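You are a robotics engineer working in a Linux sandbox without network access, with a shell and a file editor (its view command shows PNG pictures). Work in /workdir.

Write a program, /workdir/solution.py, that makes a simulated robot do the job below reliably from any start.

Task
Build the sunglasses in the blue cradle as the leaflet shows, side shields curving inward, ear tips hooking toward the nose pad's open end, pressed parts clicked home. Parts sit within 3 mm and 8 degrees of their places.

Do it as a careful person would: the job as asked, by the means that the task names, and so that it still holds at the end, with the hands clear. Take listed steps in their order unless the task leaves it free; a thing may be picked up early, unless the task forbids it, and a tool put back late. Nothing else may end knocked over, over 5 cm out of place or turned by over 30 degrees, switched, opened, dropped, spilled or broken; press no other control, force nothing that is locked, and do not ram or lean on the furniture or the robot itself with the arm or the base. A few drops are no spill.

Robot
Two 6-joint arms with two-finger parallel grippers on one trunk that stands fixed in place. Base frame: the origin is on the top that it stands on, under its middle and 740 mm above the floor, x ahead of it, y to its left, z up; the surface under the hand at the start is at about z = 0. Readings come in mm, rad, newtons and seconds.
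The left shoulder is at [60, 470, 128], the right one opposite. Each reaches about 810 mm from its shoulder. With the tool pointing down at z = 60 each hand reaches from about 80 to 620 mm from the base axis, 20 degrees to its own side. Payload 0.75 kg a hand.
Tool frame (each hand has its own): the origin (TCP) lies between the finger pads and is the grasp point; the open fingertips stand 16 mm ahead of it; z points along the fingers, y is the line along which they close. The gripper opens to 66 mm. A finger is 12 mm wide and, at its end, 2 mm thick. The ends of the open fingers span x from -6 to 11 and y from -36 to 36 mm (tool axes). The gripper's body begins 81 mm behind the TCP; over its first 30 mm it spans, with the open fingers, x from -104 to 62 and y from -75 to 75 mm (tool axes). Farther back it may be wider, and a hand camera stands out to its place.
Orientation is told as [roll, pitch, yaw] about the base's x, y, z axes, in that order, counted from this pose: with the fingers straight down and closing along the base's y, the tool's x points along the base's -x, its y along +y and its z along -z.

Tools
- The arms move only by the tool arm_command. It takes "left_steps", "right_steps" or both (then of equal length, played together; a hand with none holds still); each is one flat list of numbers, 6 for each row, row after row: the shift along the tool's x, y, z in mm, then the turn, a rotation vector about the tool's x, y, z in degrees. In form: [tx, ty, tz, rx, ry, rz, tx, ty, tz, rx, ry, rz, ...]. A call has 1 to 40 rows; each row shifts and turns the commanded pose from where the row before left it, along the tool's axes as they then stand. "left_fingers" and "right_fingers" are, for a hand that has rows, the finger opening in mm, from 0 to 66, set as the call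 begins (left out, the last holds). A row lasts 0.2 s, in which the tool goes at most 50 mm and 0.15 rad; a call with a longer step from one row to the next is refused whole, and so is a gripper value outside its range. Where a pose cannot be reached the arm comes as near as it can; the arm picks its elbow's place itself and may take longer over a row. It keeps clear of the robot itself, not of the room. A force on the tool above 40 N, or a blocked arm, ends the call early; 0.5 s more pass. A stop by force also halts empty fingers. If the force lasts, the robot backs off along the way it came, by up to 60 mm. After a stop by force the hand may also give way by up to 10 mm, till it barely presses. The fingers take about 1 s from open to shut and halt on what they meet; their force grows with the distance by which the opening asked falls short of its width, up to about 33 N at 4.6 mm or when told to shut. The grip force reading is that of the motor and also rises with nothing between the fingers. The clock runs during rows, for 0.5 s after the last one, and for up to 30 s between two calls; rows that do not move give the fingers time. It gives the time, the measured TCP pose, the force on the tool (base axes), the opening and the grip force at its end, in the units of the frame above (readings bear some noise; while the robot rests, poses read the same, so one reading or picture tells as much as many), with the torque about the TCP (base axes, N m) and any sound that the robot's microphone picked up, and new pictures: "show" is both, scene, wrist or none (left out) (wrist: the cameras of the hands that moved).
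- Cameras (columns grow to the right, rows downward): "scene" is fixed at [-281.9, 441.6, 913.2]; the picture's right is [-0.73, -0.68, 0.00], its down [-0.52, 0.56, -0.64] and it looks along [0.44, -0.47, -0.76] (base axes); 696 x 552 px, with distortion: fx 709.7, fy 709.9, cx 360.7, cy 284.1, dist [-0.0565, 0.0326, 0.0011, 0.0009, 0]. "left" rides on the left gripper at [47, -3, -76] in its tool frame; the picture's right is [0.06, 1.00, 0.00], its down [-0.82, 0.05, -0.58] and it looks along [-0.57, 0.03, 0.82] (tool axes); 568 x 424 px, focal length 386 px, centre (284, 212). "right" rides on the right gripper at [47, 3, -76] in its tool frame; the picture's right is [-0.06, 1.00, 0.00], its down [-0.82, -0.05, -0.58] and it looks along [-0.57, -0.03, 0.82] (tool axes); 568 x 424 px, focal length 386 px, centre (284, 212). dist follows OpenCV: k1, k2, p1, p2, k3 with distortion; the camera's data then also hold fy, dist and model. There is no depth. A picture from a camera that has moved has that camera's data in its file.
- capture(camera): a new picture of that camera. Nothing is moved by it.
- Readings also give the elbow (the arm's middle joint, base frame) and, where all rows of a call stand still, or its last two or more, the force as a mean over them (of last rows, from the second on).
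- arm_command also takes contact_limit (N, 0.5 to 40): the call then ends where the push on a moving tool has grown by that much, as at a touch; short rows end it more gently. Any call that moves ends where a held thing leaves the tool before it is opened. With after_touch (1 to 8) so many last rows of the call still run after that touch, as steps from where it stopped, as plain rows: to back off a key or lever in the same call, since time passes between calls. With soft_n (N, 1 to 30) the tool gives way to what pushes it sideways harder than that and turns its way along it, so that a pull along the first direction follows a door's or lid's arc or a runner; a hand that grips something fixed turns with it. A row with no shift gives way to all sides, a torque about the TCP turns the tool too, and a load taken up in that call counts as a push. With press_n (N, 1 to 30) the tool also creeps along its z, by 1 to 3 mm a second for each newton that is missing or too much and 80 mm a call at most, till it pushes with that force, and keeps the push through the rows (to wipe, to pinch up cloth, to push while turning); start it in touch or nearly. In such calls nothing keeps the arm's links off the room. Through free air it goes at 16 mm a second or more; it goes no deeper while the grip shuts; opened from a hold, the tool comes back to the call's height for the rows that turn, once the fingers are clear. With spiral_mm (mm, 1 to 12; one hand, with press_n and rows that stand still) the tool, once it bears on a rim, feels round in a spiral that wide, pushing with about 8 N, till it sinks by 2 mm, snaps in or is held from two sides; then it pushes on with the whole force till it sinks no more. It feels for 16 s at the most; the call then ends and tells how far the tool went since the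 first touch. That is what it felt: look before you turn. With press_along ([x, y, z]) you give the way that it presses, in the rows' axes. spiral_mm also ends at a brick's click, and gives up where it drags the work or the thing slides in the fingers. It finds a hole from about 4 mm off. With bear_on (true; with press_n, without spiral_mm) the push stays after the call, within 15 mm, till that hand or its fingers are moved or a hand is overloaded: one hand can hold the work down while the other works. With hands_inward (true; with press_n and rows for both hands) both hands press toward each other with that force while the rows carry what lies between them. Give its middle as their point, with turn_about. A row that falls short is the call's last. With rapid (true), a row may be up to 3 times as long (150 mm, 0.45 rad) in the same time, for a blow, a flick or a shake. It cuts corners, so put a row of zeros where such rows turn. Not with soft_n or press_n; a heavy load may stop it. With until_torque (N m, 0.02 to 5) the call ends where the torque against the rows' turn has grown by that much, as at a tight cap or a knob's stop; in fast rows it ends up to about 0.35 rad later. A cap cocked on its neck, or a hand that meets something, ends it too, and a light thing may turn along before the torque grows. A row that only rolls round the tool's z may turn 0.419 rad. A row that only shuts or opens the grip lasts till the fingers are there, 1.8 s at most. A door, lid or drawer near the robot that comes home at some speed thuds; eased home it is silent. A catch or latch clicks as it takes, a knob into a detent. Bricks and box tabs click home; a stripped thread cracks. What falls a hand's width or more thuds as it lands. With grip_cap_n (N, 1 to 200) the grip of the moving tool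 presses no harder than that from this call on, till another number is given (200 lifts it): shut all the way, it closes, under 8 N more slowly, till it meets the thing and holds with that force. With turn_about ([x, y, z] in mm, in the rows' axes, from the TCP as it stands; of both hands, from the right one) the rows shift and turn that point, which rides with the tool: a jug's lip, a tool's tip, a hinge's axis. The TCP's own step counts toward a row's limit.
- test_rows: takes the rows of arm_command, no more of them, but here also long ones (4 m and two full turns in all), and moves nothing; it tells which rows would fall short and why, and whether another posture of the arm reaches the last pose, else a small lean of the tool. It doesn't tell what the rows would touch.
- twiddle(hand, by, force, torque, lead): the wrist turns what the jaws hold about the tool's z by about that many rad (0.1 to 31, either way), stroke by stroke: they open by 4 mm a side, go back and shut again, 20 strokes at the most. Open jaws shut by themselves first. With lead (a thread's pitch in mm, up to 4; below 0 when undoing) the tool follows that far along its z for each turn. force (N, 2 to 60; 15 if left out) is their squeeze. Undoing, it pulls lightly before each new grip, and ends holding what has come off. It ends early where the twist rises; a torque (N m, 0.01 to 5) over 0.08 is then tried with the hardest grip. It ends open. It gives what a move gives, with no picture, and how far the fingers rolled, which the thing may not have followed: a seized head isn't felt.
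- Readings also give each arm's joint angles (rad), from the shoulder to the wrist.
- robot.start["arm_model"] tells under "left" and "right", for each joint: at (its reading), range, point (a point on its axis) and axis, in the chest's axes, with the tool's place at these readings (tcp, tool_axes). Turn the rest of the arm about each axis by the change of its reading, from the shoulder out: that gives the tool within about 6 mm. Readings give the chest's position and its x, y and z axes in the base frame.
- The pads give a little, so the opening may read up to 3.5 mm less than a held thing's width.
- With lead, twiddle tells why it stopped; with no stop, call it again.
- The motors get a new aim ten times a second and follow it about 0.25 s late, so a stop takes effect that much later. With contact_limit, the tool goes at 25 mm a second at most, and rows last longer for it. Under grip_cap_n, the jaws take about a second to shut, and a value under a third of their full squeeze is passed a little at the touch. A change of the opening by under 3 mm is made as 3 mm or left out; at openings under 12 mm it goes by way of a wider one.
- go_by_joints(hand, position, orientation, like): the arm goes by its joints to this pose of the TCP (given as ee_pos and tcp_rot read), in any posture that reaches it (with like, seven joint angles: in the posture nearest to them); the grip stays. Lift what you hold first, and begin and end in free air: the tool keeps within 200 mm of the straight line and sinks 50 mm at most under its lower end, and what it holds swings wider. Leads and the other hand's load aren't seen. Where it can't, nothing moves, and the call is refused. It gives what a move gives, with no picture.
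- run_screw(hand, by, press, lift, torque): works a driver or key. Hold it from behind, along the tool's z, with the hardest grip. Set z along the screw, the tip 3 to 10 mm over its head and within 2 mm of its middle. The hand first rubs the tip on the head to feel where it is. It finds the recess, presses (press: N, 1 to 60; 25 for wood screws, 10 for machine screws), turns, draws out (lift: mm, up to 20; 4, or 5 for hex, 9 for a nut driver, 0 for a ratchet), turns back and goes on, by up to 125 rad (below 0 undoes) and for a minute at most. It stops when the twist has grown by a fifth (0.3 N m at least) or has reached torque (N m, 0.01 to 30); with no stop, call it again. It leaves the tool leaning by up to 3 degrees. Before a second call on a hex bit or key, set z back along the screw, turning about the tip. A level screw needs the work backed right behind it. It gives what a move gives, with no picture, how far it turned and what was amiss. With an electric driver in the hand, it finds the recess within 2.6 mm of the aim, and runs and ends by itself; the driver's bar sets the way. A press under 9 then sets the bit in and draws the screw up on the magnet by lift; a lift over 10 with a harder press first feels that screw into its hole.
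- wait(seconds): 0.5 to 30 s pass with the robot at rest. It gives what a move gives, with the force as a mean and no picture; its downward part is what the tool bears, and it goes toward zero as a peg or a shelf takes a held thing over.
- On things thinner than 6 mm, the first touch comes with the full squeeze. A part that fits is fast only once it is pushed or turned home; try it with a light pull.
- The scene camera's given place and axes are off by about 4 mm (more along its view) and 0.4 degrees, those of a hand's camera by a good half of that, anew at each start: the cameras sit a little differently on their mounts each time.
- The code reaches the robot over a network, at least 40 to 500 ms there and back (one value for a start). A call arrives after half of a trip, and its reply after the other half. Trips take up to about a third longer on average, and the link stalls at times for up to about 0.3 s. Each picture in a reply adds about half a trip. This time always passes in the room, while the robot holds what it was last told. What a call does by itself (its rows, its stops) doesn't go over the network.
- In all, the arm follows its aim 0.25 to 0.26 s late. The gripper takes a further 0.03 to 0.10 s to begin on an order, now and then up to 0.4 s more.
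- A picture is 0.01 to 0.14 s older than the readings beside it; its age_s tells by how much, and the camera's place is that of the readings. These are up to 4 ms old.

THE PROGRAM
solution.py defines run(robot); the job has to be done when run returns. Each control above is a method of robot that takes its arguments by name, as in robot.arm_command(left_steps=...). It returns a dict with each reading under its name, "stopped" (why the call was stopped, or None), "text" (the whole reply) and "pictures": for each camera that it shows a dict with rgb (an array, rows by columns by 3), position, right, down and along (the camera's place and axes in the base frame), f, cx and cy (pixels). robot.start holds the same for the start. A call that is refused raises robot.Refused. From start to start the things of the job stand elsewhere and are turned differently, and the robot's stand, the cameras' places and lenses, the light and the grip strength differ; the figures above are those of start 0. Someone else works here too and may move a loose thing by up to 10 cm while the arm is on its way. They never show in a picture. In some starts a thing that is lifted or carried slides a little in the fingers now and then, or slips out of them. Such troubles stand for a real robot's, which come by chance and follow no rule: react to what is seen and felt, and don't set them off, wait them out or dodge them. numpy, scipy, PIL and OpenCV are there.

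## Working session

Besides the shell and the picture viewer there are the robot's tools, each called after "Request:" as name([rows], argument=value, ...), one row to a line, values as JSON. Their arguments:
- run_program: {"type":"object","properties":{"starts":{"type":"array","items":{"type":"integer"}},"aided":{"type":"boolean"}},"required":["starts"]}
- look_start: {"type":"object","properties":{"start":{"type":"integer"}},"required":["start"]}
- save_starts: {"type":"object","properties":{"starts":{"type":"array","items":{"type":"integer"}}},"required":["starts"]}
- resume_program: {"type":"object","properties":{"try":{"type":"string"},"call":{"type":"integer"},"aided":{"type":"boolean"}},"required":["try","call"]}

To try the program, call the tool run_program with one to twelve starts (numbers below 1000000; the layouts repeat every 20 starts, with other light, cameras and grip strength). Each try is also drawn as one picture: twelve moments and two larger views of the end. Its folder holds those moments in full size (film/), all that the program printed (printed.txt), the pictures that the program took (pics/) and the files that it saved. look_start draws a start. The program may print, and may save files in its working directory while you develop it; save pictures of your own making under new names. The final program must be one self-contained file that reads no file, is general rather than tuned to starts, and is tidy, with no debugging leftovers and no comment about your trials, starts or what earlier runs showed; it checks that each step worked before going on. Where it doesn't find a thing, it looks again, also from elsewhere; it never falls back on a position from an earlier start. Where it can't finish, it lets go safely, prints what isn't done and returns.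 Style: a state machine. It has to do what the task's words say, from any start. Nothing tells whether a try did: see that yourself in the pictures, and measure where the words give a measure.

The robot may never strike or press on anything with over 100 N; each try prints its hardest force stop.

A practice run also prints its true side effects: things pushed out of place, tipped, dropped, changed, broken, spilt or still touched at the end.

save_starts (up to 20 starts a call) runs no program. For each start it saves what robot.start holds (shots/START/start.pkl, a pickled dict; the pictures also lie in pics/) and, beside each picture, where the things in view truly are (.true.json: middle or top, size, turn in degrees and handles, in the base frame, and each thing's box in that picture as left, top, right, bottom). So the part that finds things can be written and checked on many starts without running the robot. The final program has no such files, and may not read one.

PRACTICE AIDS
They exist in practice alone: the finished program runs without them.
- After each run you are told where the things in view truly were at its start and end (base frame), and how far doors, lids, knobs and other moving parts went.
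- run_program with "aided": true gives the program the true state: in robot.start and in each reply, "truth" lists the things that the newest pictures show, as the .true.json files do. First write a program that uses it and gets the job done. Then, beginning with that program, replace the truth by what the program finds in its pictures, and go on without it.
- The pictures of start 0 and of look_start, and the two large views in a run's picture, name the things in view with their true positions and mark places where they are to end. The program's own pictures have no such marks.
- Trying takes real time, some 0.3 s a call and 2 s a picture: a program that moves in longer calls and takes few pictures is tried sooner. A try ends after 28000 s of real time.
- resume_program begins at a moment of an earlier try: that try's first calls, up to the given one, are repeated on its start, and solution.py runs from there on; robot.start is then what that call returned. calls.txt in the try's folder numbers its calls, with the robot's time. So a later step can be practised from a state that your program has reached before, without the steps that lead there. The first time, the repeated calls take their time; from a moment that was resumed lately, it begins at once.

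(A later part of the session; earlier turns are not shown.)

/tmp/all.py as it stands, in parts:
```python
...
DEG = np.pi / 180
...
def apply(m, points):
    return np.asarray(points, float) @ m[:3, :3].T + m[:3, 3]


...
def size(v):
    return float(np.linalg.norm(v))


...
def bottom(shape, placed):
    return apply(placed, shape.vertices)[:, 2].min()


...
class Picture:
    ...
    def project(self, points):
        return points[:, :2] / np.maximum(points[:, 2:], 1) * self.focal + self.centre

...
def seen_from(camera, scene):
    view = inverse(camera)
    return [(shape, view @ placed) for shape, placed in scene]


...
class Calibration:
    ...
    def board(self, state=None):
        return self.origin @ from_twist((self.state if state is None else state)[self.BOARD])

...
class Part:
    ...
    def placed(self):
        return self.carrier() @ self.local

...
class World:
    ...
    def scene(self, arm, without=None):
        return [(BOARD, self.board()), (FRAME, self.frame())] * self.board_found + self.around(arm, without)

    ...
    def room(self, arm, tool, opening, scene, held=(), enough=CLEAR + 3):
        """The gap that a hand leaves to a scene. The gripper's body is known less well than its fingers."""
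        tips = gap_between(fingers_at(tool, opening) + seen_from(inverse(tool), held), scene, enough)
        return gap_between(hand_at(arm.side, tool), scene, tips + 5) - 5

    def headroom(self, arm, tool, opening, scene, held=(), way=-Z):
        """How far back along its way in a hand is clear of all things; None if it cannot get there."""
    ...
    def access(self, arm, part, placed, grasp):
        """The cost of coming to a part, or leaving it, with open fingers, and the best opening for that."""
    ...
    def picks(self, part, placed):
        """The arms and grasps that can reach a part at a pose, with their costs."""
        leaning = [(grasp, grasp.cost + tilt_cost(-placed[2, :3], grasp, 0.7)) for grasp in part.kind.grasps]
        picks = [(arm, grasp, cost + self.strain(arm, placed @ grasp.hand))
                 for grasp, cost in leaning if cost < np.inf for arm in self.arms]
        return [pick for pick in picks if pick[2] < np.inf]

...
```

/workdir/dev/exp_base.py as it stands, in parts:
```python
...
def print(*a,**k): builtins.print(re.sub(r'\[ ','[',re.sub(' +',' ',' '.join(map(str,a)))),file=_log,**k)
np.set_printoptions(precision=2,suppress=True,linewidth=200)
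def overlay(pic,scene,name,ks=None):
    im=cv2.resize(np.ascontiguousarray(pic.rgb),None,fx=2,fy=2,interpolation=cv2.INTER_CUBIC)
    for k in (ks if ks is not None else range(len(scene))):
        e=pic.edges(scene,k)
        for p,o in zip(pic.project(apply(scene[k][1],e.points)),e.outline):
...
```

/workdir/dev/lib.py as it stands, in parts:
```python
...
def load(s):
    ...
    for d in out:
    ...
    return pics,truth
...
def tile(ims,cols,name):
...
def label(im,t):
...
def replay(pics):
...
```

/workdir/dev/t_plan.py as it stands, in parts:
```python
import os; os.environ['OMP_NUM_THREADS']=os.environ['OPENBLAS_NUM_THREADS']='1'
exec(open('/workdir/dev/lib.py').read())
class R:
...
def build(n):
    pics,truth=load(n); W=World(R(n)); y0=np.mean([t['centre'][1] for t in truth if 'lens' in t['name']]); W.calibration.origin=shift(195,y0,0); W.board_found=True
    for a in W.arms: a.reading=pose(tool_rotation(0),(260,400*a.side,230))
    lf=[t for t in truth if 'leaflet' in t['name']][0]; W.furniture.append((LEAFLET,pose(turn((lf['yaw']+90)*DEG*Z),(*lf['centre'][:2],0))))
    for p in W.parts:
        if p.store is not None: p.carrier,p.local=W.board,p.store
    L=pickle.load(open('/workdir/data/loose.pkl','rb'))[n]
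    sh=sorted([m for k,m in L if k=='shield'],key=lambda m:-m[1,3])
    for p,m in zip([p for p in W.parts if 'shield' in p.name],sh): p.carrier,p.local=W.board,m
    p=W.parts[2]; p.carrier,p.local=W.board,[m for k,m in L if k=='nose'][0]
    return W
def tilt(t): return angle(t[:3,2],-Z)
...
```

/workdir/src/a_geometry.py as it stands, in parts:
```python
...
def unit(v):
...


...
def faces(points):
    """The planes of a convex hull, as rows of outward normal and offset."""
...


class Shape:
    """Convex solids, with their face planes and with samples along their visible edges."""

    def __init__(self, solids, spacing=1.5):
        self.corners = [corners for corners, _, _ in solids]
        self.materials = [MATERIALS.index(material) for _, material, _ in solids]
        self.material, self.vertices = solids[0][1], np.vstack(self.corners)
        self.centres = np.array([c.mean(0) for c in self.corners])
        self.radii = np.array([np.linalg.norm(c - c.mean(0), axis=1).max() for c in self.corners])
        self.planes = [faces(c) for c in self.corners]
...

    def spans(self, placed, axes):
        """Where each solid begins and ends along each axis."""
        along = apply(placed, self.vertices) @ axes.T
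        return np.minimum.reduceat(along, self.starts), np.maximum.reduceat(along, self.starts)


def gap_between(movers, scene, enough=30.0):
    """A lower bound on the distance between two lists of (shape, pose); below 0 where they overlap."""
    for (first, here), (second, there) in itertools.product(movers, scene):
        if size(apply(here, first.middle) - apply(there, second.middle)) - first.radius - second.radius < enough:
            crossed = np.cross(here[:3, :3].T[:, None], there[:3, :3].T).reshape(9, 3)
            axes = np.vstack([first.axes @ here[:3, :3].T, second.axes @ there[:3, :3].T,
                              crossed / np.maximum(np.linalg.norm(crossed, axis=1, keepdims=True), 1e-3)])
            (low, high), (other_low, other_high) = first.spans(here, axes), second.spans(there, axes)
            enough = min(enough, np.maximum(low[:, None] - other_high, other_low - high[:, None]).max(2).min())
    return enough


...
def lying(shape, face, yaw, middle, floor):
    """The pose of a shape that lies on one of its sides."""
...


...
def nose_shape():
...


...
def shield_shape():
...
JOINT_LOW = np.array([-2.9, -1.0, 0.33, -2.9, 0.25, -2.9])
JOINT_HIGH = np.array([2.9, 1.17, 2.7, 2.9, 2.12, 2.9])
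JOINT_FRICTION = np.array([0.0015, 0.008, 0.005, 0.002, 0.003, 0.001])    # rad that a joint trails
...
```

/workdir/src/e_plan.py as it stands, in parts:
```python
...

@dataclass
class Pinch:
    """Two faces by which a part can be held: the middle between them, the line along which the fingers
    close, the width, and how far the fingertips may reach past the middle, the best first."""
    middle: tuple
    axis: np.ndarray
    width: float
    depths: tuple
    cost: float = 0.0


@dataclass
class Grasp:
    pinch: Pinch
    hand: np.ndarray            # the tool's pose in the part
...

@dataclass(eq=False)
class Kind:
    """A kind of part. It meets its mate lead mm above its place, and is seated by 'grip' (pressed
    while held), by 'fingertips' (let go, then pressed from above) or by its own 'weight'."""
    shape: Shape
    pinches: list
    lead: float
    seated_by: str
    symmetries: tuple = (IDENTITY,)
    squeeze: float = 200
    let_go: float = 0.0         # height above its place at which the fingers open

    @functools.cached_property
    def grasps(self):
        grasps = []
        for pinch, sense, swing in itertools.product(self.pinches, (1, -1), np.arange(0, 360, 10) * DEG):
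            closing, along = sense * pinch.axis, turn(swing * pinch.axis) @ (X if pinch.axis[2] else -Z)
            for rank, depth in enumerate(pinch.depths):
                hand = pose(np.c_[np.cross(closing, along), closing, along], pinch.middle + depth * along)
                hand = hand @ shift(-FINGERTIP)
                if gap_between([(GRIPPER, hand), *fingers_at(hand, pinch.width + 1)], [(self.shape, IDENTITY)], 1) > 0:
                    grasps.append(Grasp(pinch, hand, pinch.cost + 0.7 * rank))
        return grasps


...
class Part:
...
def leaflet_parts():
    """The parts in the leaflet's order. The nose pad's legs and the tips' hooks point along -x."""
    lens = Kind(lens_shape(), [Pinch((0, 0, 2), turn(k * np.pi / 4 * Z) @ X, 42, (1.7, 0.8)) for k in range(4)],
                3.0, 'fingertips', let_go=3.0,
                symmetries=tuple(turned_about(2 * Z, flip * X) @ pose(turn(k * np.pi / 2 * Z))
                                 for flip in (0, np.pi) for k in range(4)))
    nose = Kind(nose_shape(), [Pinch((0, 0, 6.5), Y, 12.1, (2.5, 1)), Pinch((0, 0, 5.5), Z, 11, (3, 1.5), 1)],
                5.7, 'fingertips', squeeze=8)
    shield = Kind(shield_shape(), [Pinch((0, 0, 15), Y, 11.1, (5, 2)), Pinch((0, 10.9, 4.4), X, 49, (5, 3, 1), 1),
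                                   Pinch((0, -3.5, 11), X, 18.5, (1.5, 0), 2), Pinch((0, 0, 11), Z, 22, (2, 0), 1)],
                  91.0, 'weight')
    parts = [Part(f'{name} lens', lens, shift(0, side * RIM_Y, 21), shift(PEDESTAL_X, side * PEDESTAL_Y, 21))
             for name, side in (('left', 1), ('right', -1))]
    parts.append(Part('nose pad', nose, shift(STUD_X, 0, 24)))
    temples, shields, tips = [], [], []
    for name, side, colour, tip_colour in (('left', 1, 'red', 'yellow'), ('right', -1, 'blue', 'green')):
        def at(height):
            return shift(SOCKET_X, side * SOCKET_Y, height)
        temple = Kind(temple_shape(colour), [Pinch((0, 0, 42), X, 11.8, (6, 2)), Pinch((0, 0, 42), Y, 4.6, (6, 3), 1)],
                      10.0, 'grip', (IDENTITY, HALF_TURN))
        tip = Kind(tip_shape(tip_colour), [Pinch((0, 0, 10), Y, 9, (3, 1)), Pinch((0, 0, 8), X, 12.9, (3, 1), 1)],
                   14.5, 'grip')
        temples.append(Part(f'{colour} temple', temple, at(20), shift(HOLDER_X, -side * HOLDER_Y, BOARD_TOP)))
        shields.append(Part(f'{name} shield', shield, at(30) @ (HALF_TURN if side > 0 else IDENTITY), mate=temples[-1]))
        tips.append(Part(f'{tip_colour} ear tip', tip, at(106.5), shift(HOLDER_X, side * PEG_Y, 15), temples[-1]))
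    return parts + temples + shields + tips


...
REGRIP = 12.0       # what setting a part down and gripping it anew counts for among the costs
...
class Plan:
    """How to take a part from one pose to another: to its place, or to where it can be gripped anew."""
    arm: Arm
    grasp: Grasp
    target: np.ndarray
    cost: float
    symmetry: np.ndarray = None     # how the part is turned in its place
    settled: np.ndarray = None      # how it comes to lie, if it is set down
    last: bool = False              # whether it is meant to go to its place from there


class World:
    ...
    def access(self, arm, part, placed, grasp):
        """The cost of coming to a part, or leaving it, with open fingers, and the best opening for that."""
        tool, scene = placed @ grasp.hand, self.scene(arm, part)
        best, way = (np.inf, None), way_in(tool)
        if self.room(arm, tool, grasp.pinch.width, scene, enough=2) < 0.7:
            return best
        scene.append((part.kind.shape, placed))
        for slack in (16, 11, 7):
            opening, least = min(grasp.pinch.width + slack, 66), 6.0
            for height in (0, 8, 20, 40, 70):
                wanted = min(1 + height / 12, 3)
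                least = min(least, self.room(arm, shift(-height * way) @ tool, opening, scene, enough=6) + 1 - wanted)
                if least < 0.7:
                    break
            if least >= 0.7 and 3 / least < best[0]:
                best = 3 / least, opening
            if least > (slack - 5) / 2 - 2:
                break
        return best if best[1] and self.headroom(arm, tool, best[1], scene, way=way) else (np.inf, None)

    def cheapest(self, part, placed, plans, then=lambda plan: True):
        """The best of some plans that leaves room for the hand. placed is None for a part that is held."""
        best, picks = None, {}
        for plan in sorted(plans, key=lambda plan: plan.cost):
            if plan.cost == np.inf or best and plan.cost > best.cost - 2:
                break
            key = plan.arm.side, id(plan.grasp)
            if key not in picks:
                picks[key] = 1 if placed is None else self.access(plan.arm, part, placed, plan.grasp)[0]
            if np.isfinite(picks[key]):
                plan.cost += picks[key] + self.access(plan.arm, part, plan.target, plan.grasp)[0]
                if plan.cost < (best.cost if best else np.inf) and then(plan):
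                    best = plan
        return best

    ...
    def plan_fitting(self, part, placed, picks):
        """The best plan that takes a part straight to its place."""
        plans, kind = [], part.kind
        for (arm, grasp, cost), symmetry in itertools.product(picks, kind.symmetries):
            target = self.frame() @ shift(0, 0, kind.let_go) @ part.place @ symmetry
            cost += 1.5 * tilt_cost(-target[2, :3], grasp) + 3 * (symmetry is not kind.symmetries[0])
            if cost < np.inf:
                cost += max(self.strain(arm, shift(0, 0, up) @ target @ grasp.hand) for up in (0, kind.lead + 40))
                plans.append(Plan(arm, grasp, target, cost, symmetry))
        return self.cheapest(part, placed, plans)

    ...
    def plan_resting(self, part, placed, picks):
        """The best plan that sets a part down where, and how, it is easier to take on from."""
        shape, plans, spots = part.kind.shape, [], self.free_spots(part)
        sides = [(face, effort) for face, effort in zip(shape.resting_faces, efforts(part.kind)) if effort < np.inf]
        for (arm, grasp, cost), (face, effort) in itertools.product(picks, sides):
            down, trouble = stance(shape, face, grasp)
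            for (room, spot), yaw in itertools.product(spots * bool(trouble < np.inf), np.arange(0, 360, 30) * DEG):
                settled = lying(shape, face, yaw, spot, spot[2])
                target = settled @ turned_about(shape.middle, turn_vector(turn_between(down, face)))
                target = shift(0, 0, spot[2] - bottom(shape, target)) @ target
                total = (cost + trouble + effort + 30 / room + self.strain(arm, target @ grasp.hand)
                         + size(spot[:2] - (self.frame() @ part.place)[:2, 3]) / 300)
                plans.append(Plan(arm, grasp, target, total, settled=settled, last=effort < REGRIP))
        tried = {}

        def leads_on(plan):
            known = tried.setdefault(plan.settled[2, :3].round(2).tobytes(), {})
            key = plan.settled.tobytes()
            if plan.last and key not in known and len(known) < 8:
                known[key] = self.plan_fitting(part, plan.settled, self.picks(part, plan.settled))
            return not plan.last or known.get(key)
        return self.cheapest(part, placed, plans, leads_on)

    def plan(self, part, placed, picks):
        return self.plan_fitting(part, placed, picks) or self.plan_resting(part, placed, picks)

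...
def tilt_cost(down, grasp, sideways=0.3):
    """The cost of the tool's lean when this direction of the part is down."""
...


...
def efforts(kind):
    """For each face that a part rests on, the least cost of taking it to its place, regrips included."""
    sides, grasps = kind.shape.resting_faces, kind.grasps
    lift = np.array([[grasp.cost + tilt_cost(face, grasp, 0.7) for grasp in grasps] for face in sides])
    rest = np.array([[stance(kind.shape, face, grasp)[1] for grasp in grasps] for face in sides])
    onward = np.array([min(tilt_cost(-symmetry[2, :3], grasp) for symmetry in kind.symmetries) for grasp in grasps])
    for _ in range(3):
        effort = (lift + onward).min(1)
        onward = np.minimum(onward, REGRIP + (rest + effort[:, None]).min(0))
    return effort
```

```bash
cd /workdir && cat > /tmp/t.py <<'EOF'
import sys; sys.argv=['x','[]']
exec(open('/workdir/dev/t_plan.py').read())
ims=[]
for s,k in ((5,2),(14,2),(16,2),(17,2),(19,2),(11,2),(19,5),(6,6),(3,6),(9,5),(10,6),(14,5)):
    W=build(s); p=W.parts[k]; c=apply(p.placed,p.kind.shape.middle); pics,_=load(s); replay(pics)
    close=sorted([q for q in pics if q.at is not None],key=lambda q:size(q.at-c))[:2] if 0 else None
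EOF
cat > /tmp/t.py <<'EOF'
import sys; sys.argv=['x','[]']
exec(open('/workdir/dev/t_plan.py').read())
ims=[]
for s,k in ((5,2),(14,2),(16,2),(17,2),(19,2),(11,2),(19,5),(6,6),(3,6),(9,5),(10,6),(14,5)):
    W=build(s); p=W.parts[k]; c=apply(p.placed,p.kind.shape.middle); pics,_=load(s)
    for x in sorted([q for q in pics if q.at is not None],key=lambda q:size(q.at-c))[:2]:
        sc=seen_from(x.camera,[(p.kind.shape,x.board@p.local)]); im=overlay(x,sc,[],2); u=(x.project(apply(sc[0][1],[p.kind.shape.middle]))[0]*2).astype(int)
        ims.append(label(im[u[1]-130:u[1]+130,u[0]-130:u[0]+130][::-1,::-1],f'{s} {p.name} {c.round()}'))
    print(s,p.name,apply(p.local,p.kind.shape.middle),'up',p.local[2,:3],'x',p.local[:3,0],'low %.1f'%bottom(p.kind.shape,p.placed))
tile(ims,6,'/tmp/a.jpg')
EOF
python3 /tmp/t.py
```

```text
5 nose pad [   4.43 -148.85   14.33] up [ 0.02 -0.    1.  ] x [-0.02  1.    0.02] low 8.9
14 nose pad [ 40.03 -96.54  14.12] up [ 0.04 -0.01  1.  ] x [-1.   -0.06  0.04] low 8.7
16 nose pad [-60.01  76.84  14.32] up [ 0.07 -0.    1.  ] x [0.78 0.62 0.07] low 8.9
17 nose pad [ 26.17 168.57  14.17] up [ 0.04 -0.01  1.  ] x [ 1.   -0.08  0.04] low 8.7
19 nose pad [-89.53 255.47  12.41] up [-0.48 -0.01  0.87] x [ 0.03  0.87 -0.48] low 0.4
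11 nose pad [58.1  85.73 14.06] up [ 0.05 -0.02  1.  ] x [0.56 0.82 0.05] low 8.6
19 left shield [ 20.32 273.48   9.76] up [-0.  1.  0.] x [-0.75 -0.66 -0.  ] low 0.8
6 right shield [-126.38 -281.09    9.95] up [ 0.    1.   -0.01] x [ 0.8  -0.61  0.  ] low 0.9
3 right shield [   1.7  -121.89   20.17] up [ 0. -0.  1.] x [-0.24  0.97  0.  ] low 9.2
9 left shield [104.29   1.19   8.16] up [-0.02  1.   -0.01] x [ 0.1   0.99 -0.02] low -1.1
10 right shield [-111.74   34.27   20.25] up [ 0.01 -0.    1.  ] x [0.06 1.   0.01] low 9.0
14 left shield [-59.69 252.26  16.04] up [-0.03 -1.   -0.04] x [-0.61 -0.79 -0.03] low 6.5
```

View /tmp/a.jpg

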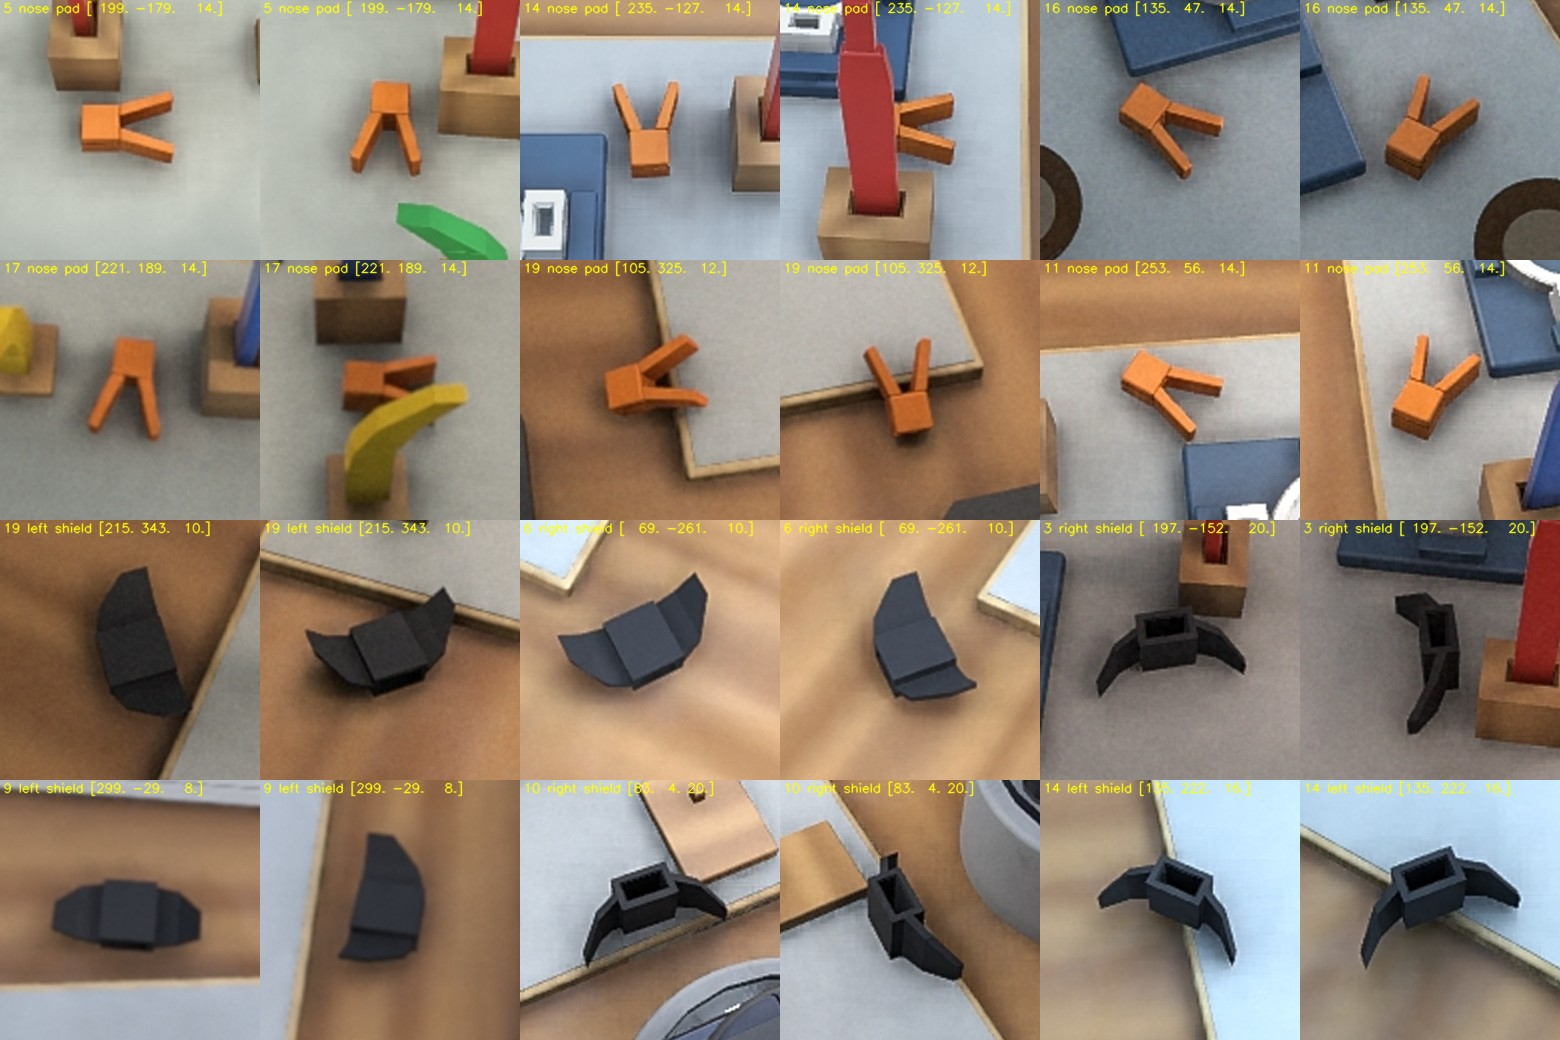

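```bash
cd /workdir && cat > /tmp/t.py <<'EOF'
import sys; A=sys.argv[1]; sys.argv=['x','[]']
exec(open('/workdir/dev/t_plan.py').read())
names={id(v):k for k,v in globals().items() if isinstance(v,Shape)}
for s,k in eval(A):
    W=build(s); p=W.parts[k]
    for q in W.parts[:k]: q.carrier,q.local=W.frame,q.place
    for q in W.parts: names[id(q.kind.shape)]=q.name
    P=W.picks(p,p.placed); print('==',s,p.name,len(P)); seen=set()
    for arm,g,c in sorted(P,key=lambda x:x[2]):
        key=(arm.side,g.pinch.width,tuple(g.hand[:3,2].round(1)))
        tool=p.placed@g.hand; sc=W.scene(arm,p)
        if key in seen or len(seen)>13: continue
        seen.add(key)
        worst=min(((W.room(arm,tool,g.pinch.width+7,[t]),names.get(id(t[0]),'?')) for t in sc+[(p.kind.shape,p.placed)]))
        print(arm.name[0],g.pinch.width,'along',g.hand[:3,2].round(1),'tilt %.0f c%.1f'%(tilt(tool)/DEG,c),'%.1f %s'%worst,W.access(arm,p,p.placed,g),W.headroom(arm,tool,30,sc))
EOF
python3 /tmp/t.py "[(16,2),(19,2),(19,5),(6,6)]" | sed 's/np.float64//g' | cut -c1-130; python3 - <<'EOF'
import pickle
m=pickle.load(open('/workdir/shots/0/start.pkl','rb'))['arm_model']['right']
print(m if not isinstance(m,dict) else {k:(v if k!='joints' else [j['range'] for j in v]) for k,v in m.items()})
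EOF
```

```text
== 16 nose pad 36
l 12.1 along [ 0.  0. -1.] tilt 4 c0.8 -2.2 BOARD (inf, None) None
l 12.1 along [-0.2  0.  -1. ] tilt 6 c0.9 -3.0 BOARD (inf, None) None
l 12.1 along [-0.3  0.  -0.9] tilt 16 c1.2 -3.8 BOARD (inf, None) 60
r 12.1 along [ 0.  0. -1.] tilt 4 c1.4 -2.2 BOARD (inf, None) 30
r 12.1 along [-0.2  0.  -1. ] tilt 6 c1.5 -3.0 BOARD (inf, None) 30
l 12.1 along [-0.5  0.  -0.9] tilt 26 c1.5 -13.4 blue temple (inf, None) 50
r 12.1 along [-0.3  0.  -0.9] tilt 16 c1.8 -9.2 blue temple (inf, None) 40
l 12.1 along [-0.6  0.  -0.8] tilt 36 c2.0 -21.4 blue temple (inf, None) 70
l 12.1 along [-0.8  0.  -0.6] tilt 46 c2.6 -22.6 blue temple (inf, None) 80
== 19 nose pad 0
== 19 left shield 62
l 49 along [ 0.  -1.   0.2] tilt 10 c1.5 2.4 BOARD ((1.2281535568336794), 60) 40
l 49 along [ 0. -1.  0.] tilt 0 c1.6 3.2 BOARD ((0.929954576582925), 60) 30
l 49 along [ 0.  -0.9  0.3] tilt 20 c1.6 -6.6 yellow ear tip (inf, None) 50
l 22 along [ 0.2 -1.   0. ] tilt 10 c1.8 -0.6 BOARD (inf, None) 30
l 22 along [ 0.3 -0.9  0. ] tilt 20 c1.9 2.2 BOARD ((2.0274374314204655), 33) 30
l 22 along [-0. -1.  0.] tilt 0 c2.0 -3.6 BOARD (inf, None) 30
l 49 along [ 0.  -0.9  0.5] tilt 30 c2.0 -13.0 yellow ear tip (inf, None) 60
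l 22 along [-0.2 -1.   0. ] tilt 10 c2.2 -5.5 BOARD (inf, None) 50
l 22 along [ 0.5 -0.9  0. ] tilt 30 c2.2 2.2 TABLE ((1.379282966319103), 33) 30
l 22 along [-0.3 -0.9  0. ] tilt 20 c2.4 -6.2 BOARD (inf, None) 50
l 49 along [ 0.  -0.8  0.6] tilt 40 c2.6 -15.1 yellow ear tip (inf, None) 60
l 22 along [-0.5 -0.9  0. ] tilt 30 c2.6 -6.8 BOARD (inf, None) 60
l 22 along [ 0.6 -0.8  0. ] tilt 40 c2.7 1.7 TABLE ((1.7997479784393093), 33) 30
l 22 along [-0.6 -0.8  0. ] tilt 40 c3.1 -7.3 BOARD (inf, None) 70
== 6 right shield 64
r 49 along [ 0.  -1.   0.2] tilt 10 c1.5 3.4 right shield (0.75, 65) 30
r 49 along [ 0. -1.  0.] tilt 0 c1.6 3.4 right shield (0.75, 65) 30
r 22 along [ 0.2 -1.   0. ] tilt 10 c1.6 3.4 right shield ((0.8366241861355154), 38) 30
r 49 along [ 0.  -0.9  0.3] tilt 20 c1.6 3.4 right shield (0.75, 65) 30
r 22 along [ 0.3 -0.9  0. ] tilt 20 c1.7 2.9 TABLE ((1.0483256896809086), 33) 30
r 22 along [-0. -1.  0.] tilt 0 c1.7 3.4 right shield (0.75, 38) 30
r 49 along [ 0.  -0.9  0.5] tilt 30 c2.0 3.4 right shield (0.75, 65) 30
r 22 along [ 0.5 -0.9  0. ] tilt 30 c2.1 2.2 TABLE ((1.345638831419589), 33) 30
r 49 along [ 0.  -1.  -0.2] tilt 10 c2.3 3.4 right shield (0.75, 65) 30
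r 22 along [-0.2 -1.   0. ] tilt 10 c2.4 3.4 right shield ((0.8313015388868847), 38) 30
r 49 along [ 0.  -0.8  0.6] tilt 40 c2.6 3.4 right shield (0.75, 65) 30
r 22 along [ 0.6 -0.8  0. ] tilt 40 c2.6 1.7 TABLE ((1.7388128233086872), 33) 30
r 49 along [ 0.  -0.6  0.8] tilt 50 c3.3 -6.9 BOARD (inf, None) 50
r 22 along [ 0.8 -0.6  0. ] tilt 50 c3.4 -8.6 TABLE (inf, None) 40
{'at': [1.11771, 0.79709, 0.0, 0.32079, 0.00122, 2.03313, 1.11387], 'range': [[-3.05433, 3.05433], [-1.81514, 1.22173], [0.0, 0.0], [0.03491, 3.10669], [-3.05433, 3.05433], [-1.8326, 2.19911], [-3.05433, 3.05433]], 'point': [[60.0, -470.0, -48.0], [60.0, -470.0, 0.0], [60.0, -470.0, 0.0], [172.1, -239.6, 167.1], [250.9, -77.9, 254.6], [290.2, 2.9, 298.3], [289.7, 2.1, 193.6]], 'axis': [[0.0, 0.0, 1.0], [-0.8991, 0.4377, 0.0], [0.0, 0.0, 0.0], [-0.8991, 0.4377, 0.0], [0.3936, 0.8085, 0.4375], [-0.8994, 0.4372, 0.0011], [-0.0051, -0.008, -1.0]], 'slides': [False, False, False, False, False, False, False], 'tcp': [289.3, 1.3, 98.6], 'tool_axes': [[-1.0, -0.0036, 0.0044], [-0.0036, 1.0, -0.008], [-0.0043, -0.008, -1.0]]}
```

```bash
cd /workdir && python3 - <<'EOF'
s=open('src/a_geometry.py').read()
old=s[s.index('    @functools.cached_property\n    def axes(self):'):s.index('    def spans(')]
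new='''    @functools.cached_property
    def axes(self):
        """The directions of its faces."""
        return distinct(np.vstack(self.planes)[:, :3])

    @functools.cached_property
    def runs(self):
        """The directions of the edges that join the outlines of its first solids."""
        return distinct([unit(run) for c in self.corners[:2] for run in c[len(c) // 2:] - c[:len(c) // 2]])

'''
s=s.replace(old,new)
s=s.replace('''class Shape:
''','''def distinct(directions):
    """The three axes, and those of the directions that differ from all before them."""
    kept = np.eye(3)
    for direction in directions:
        if np.abs(kept @ direction).max() < np.cos(0.15):
            kept = np.vstack([kept, direction])
    return kept


class Shape:
''')
s=s.replace("crossed = np.cross(here[:3, :3].T[:, None], there[:3, :3].T).reshape(9, 3)","crossed = np.cross((first.runs @ here[:3, :3].T)[:, None], there[:3, :3].T).reshape(-1, 3)")
s=s.replace("JOINT_HIGH = np.array([2.9, 1.17, 2.7, 2.9, 2.12, 2.9])","JOINT_HIGH = np.array([2.9, 1.17, 2.9, 2.9, 2.15, 2.9])")
open('src/a_geometry.py','w').write(s)

s=open('src/e_plan.py').read()
s=s.replace('''the best first."""
    middle: tuple''','''the best first. Only a firm
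    pinch is good enough for fitting the part; the others serve to move it or to turn it over."""
    middle: tuple''').replace("""    cost: float = 0.0


@dataclass
class Grasp""","""    cost: float = 0.0
    firm: bool = True


@dataclass
class Grasp""")
old=s[s.index("    nose = Kind("):s.index("    parts = [Part(f'{name} lens'")]
new='''    nose = Kind(nose_shape(), [Pinch((0, 0, 6.5), Y, 12.1, (2.5, 1)), Pinch((3, 0, 6.5), Y, 12.1, (2.5, 1), 0.6),
                               Pinch((-19.5, 0, 6.5), Y, 22, (2.5, 1), 2, False),
                               Pinch((0, 0, 5.5), Z, 11, (3, 1.5), 1, False)], 5.7, 'fingertips', squeeze=8)
    shield = Kind(shield_shape(), [Pinch((0, 0, 15), Y, 11.1, (5, 2, -2)),
                                   Pinch((0, 10.9, 4.4), X, 49, (5, 3, 1), 1, False),
                                   Pinch((0, -3.5, 11), X, 18.5, (1.5, 0), 3, False),
                                   Pinch((0, 0, 11), Z, 22, (2, 0), 1, False)], 91.0, 'weight')
'''
s=s.replace(old,new)
s=s.replace("            if cost < np.inf:\n                cost += max(","            if cost < np.inf and grasp.pinch.firm:\n                cost += max(")
s=s.replace("""        sides = [(face, effort) for face, effort in zip(shape.resting_faces, efforts(part.kind)) if effort < np.inf]
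""","""        least, onward = efforts(part.kind)
        sides = [(face, effort) for face, effort in zip(shape.resting_faces, least) if effort < np.inf]
""")
s=s.replace("settled=settled, last=effort < REGRIP))","settled=settled, effort=effort))")
s=s.replace("    last: bool = False              # whether it is meant to go to its place from there\n","    effort: float = 0.0             # what it will then still cost\n")
old=s[s.index("        tried = {}\n"):s.index("    def plan(self")]
new='''        outcomes = {}

        def leads_on(plan):
            key = plan.settled.tobytes()
            if key not in outcomes:
                picks = self.picks(part, plan.settled)
                if plan.effort < REGRIP:
                    outcomes[key] = self.plan_fitting(part, plan.settled, picks)
                else:
                    outcomes[key] = any(self.access(arm, part, plan.settled, grasp)[1] for arm, grasp, cost in picks
                                        if cost + onward[grasp] < plan.effort + 4)
            return outcomes[key]
        return self.cheapest(part, placed, plans, leads_on)

'''
s=s.replace(old,new)
s=s.replace("@dataclass\nclass Grasp","@dataclass(eq=False)\nclass Grasp").replace("key = plan.arm.side, id(plan.grasp)","key = plan.arm, plan.grasp")
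s=s.replace('''    """For each face that a part rests on, the least cost of taking it to its place, regrips included."""''','''    """The least cost of taking a part to its place, regrips included: from each face that it rests on,
    and from each grasp."""''')
s=s.replace("""    onward = np.array([min(tilt_cost(-symmetry[2, :3], grasp) for symmetry in kind.symmetries) for grasp in grasps])
""","""    onward = np.array([min(tilt_cost(-symmetry[2, :3], grasp) for symmetry in kind.symmetries)
                       if grasp.pinch.firm else np.inf for grasp in grasps])
""").replace("    return effort\n","    return effort, dict(zip(grasps, onward))\n")
s=s.replace("for slack in (16, 11, 7):","for slack in (16, 11, 7, 5):")
open('src/e_plan.py','w').write(s)
import pickle,numpy as np
exec(open('/workdir/dev/lib.py').read())
L=pickle.load(open('data/loose.pkl','rb'))
for i,(k,m) in enumerate(L[14]):
    if k=='shield' and m[1,3]>200: L[14][i]=(k,lying(shield_shape(),-Z,np.arctan2(m[1,0],m[0,0]),apply(m,shield_shape().middle),9))
pickle.dump(L,open('data/loose.pkl','wb'))
EOF
cat > dev/plans.sh <<'EOF'
(timeout 550 python3 dev/t_plan.py "$1[::2]" > /tmp/a.txt &  timeout 550 python3 dev/t_plan.py "$1[1::2]" > /tmp/b.txt; wait); cat /tmp/a.txt /tmp/b.txt | sort -n | sed -E 's/[lr]lens:. x42 t0>0 c[34] \| //g; s/ \| (yellow|green):. y9 t0>0 c[34]//g; s/ \| (red|blue):. x12 t1?0>1?0 c[34]//g'
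EOF
sh dev/plans.sh "[2,3,5,6,8,9,10,11,14,16,17,19]"
```

```text
2 nose:r y12 t1>0 c4 | lshield:l y11 t1>0 c3 | rshield:r x18 t47>46 c14 [3s] REST tilt 24 | rshield:r y11 t0>0 c4 | yellow:l y9 t0>0 c2
3 nose:l y12 t18>10 c5 | lshield:l y11 t0>0 c3 | rshield:r y11 t10>10 c5
5 nose:r y22 t11>14 c7 [5s] REST tilt 4 | nose:r y12 t4>0 c3 | lshield:l y11 t0>0 c3 | rshield:r y11 t0>0 c3
6 nose:l y12 t23>10 c5 | lshield:l x49 t40>38 c9 [5s] REST tilt 12 | lshield:l y11 t0>0 c3 | rshield:r x49 t20>46 c9 [2s] REST tilt 24 | rshield:r y11 t0>0 c3
8 nose:l z11 t39>48 c15 [5s] REST tilt 90 | nose:l y12 t50>40 c9 | lshield:l y11 t0>0 c3 | rshield:l y11 t30>18 c6 [5s] REST tilt 12 | rshield:r y11 t20>20 c6
9 nose:l y12 t8>10 c5 | lshield:r x49 t21>46 c14 [6s] REST tilt 24 | lshield:r y11 t0>0 c4 | rshield:r y11 t16>10 c4
10 nose:l y12 t1>0 c4 | lshield:l y11 t0>0 c3 | rshield:r x49 t30>30 c11 [8s] REST tilt 0 | rshield:r y11 t0>0 c3
11 nose:r y12 t13>10 c6 | lshield:l y11 t0>0 c3 | rshield:r y11 t0>0 c3
14 nose:r y12 t28>30 c8 | lshield:l y11 t0>0 c3 | rshield:r y11 t0>0 c3
16 nose:r y12 t4>0 c5 | lshield:r x49 t40>38 c10 [5s] REST tilt 12 | lshield:r y11 t0>0 c4 | rshield:r y11 t0>0 c3
17 nose:l y22 t32>22 c9 [4s] REST tilt 8 | nose:l y12 t16>20 c5 | lshield:l x49 t20>46 c9 [4s] REST tilt 24 | lshield:l y11 t0>0 c3 | rshield:l y11 t1>0 c4
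19 nose:l y22 t1>22 c6 [2s] REST tilt 8 | nose:l y12 t4>0 c3 | lshield:l x49 t20>46 c9 [2s] REST tilt 24 | lshield:l y11 t0>0 c2 | rshield:r y11 t20>20 c6 | yellow:l y9 t0>0 c2
```

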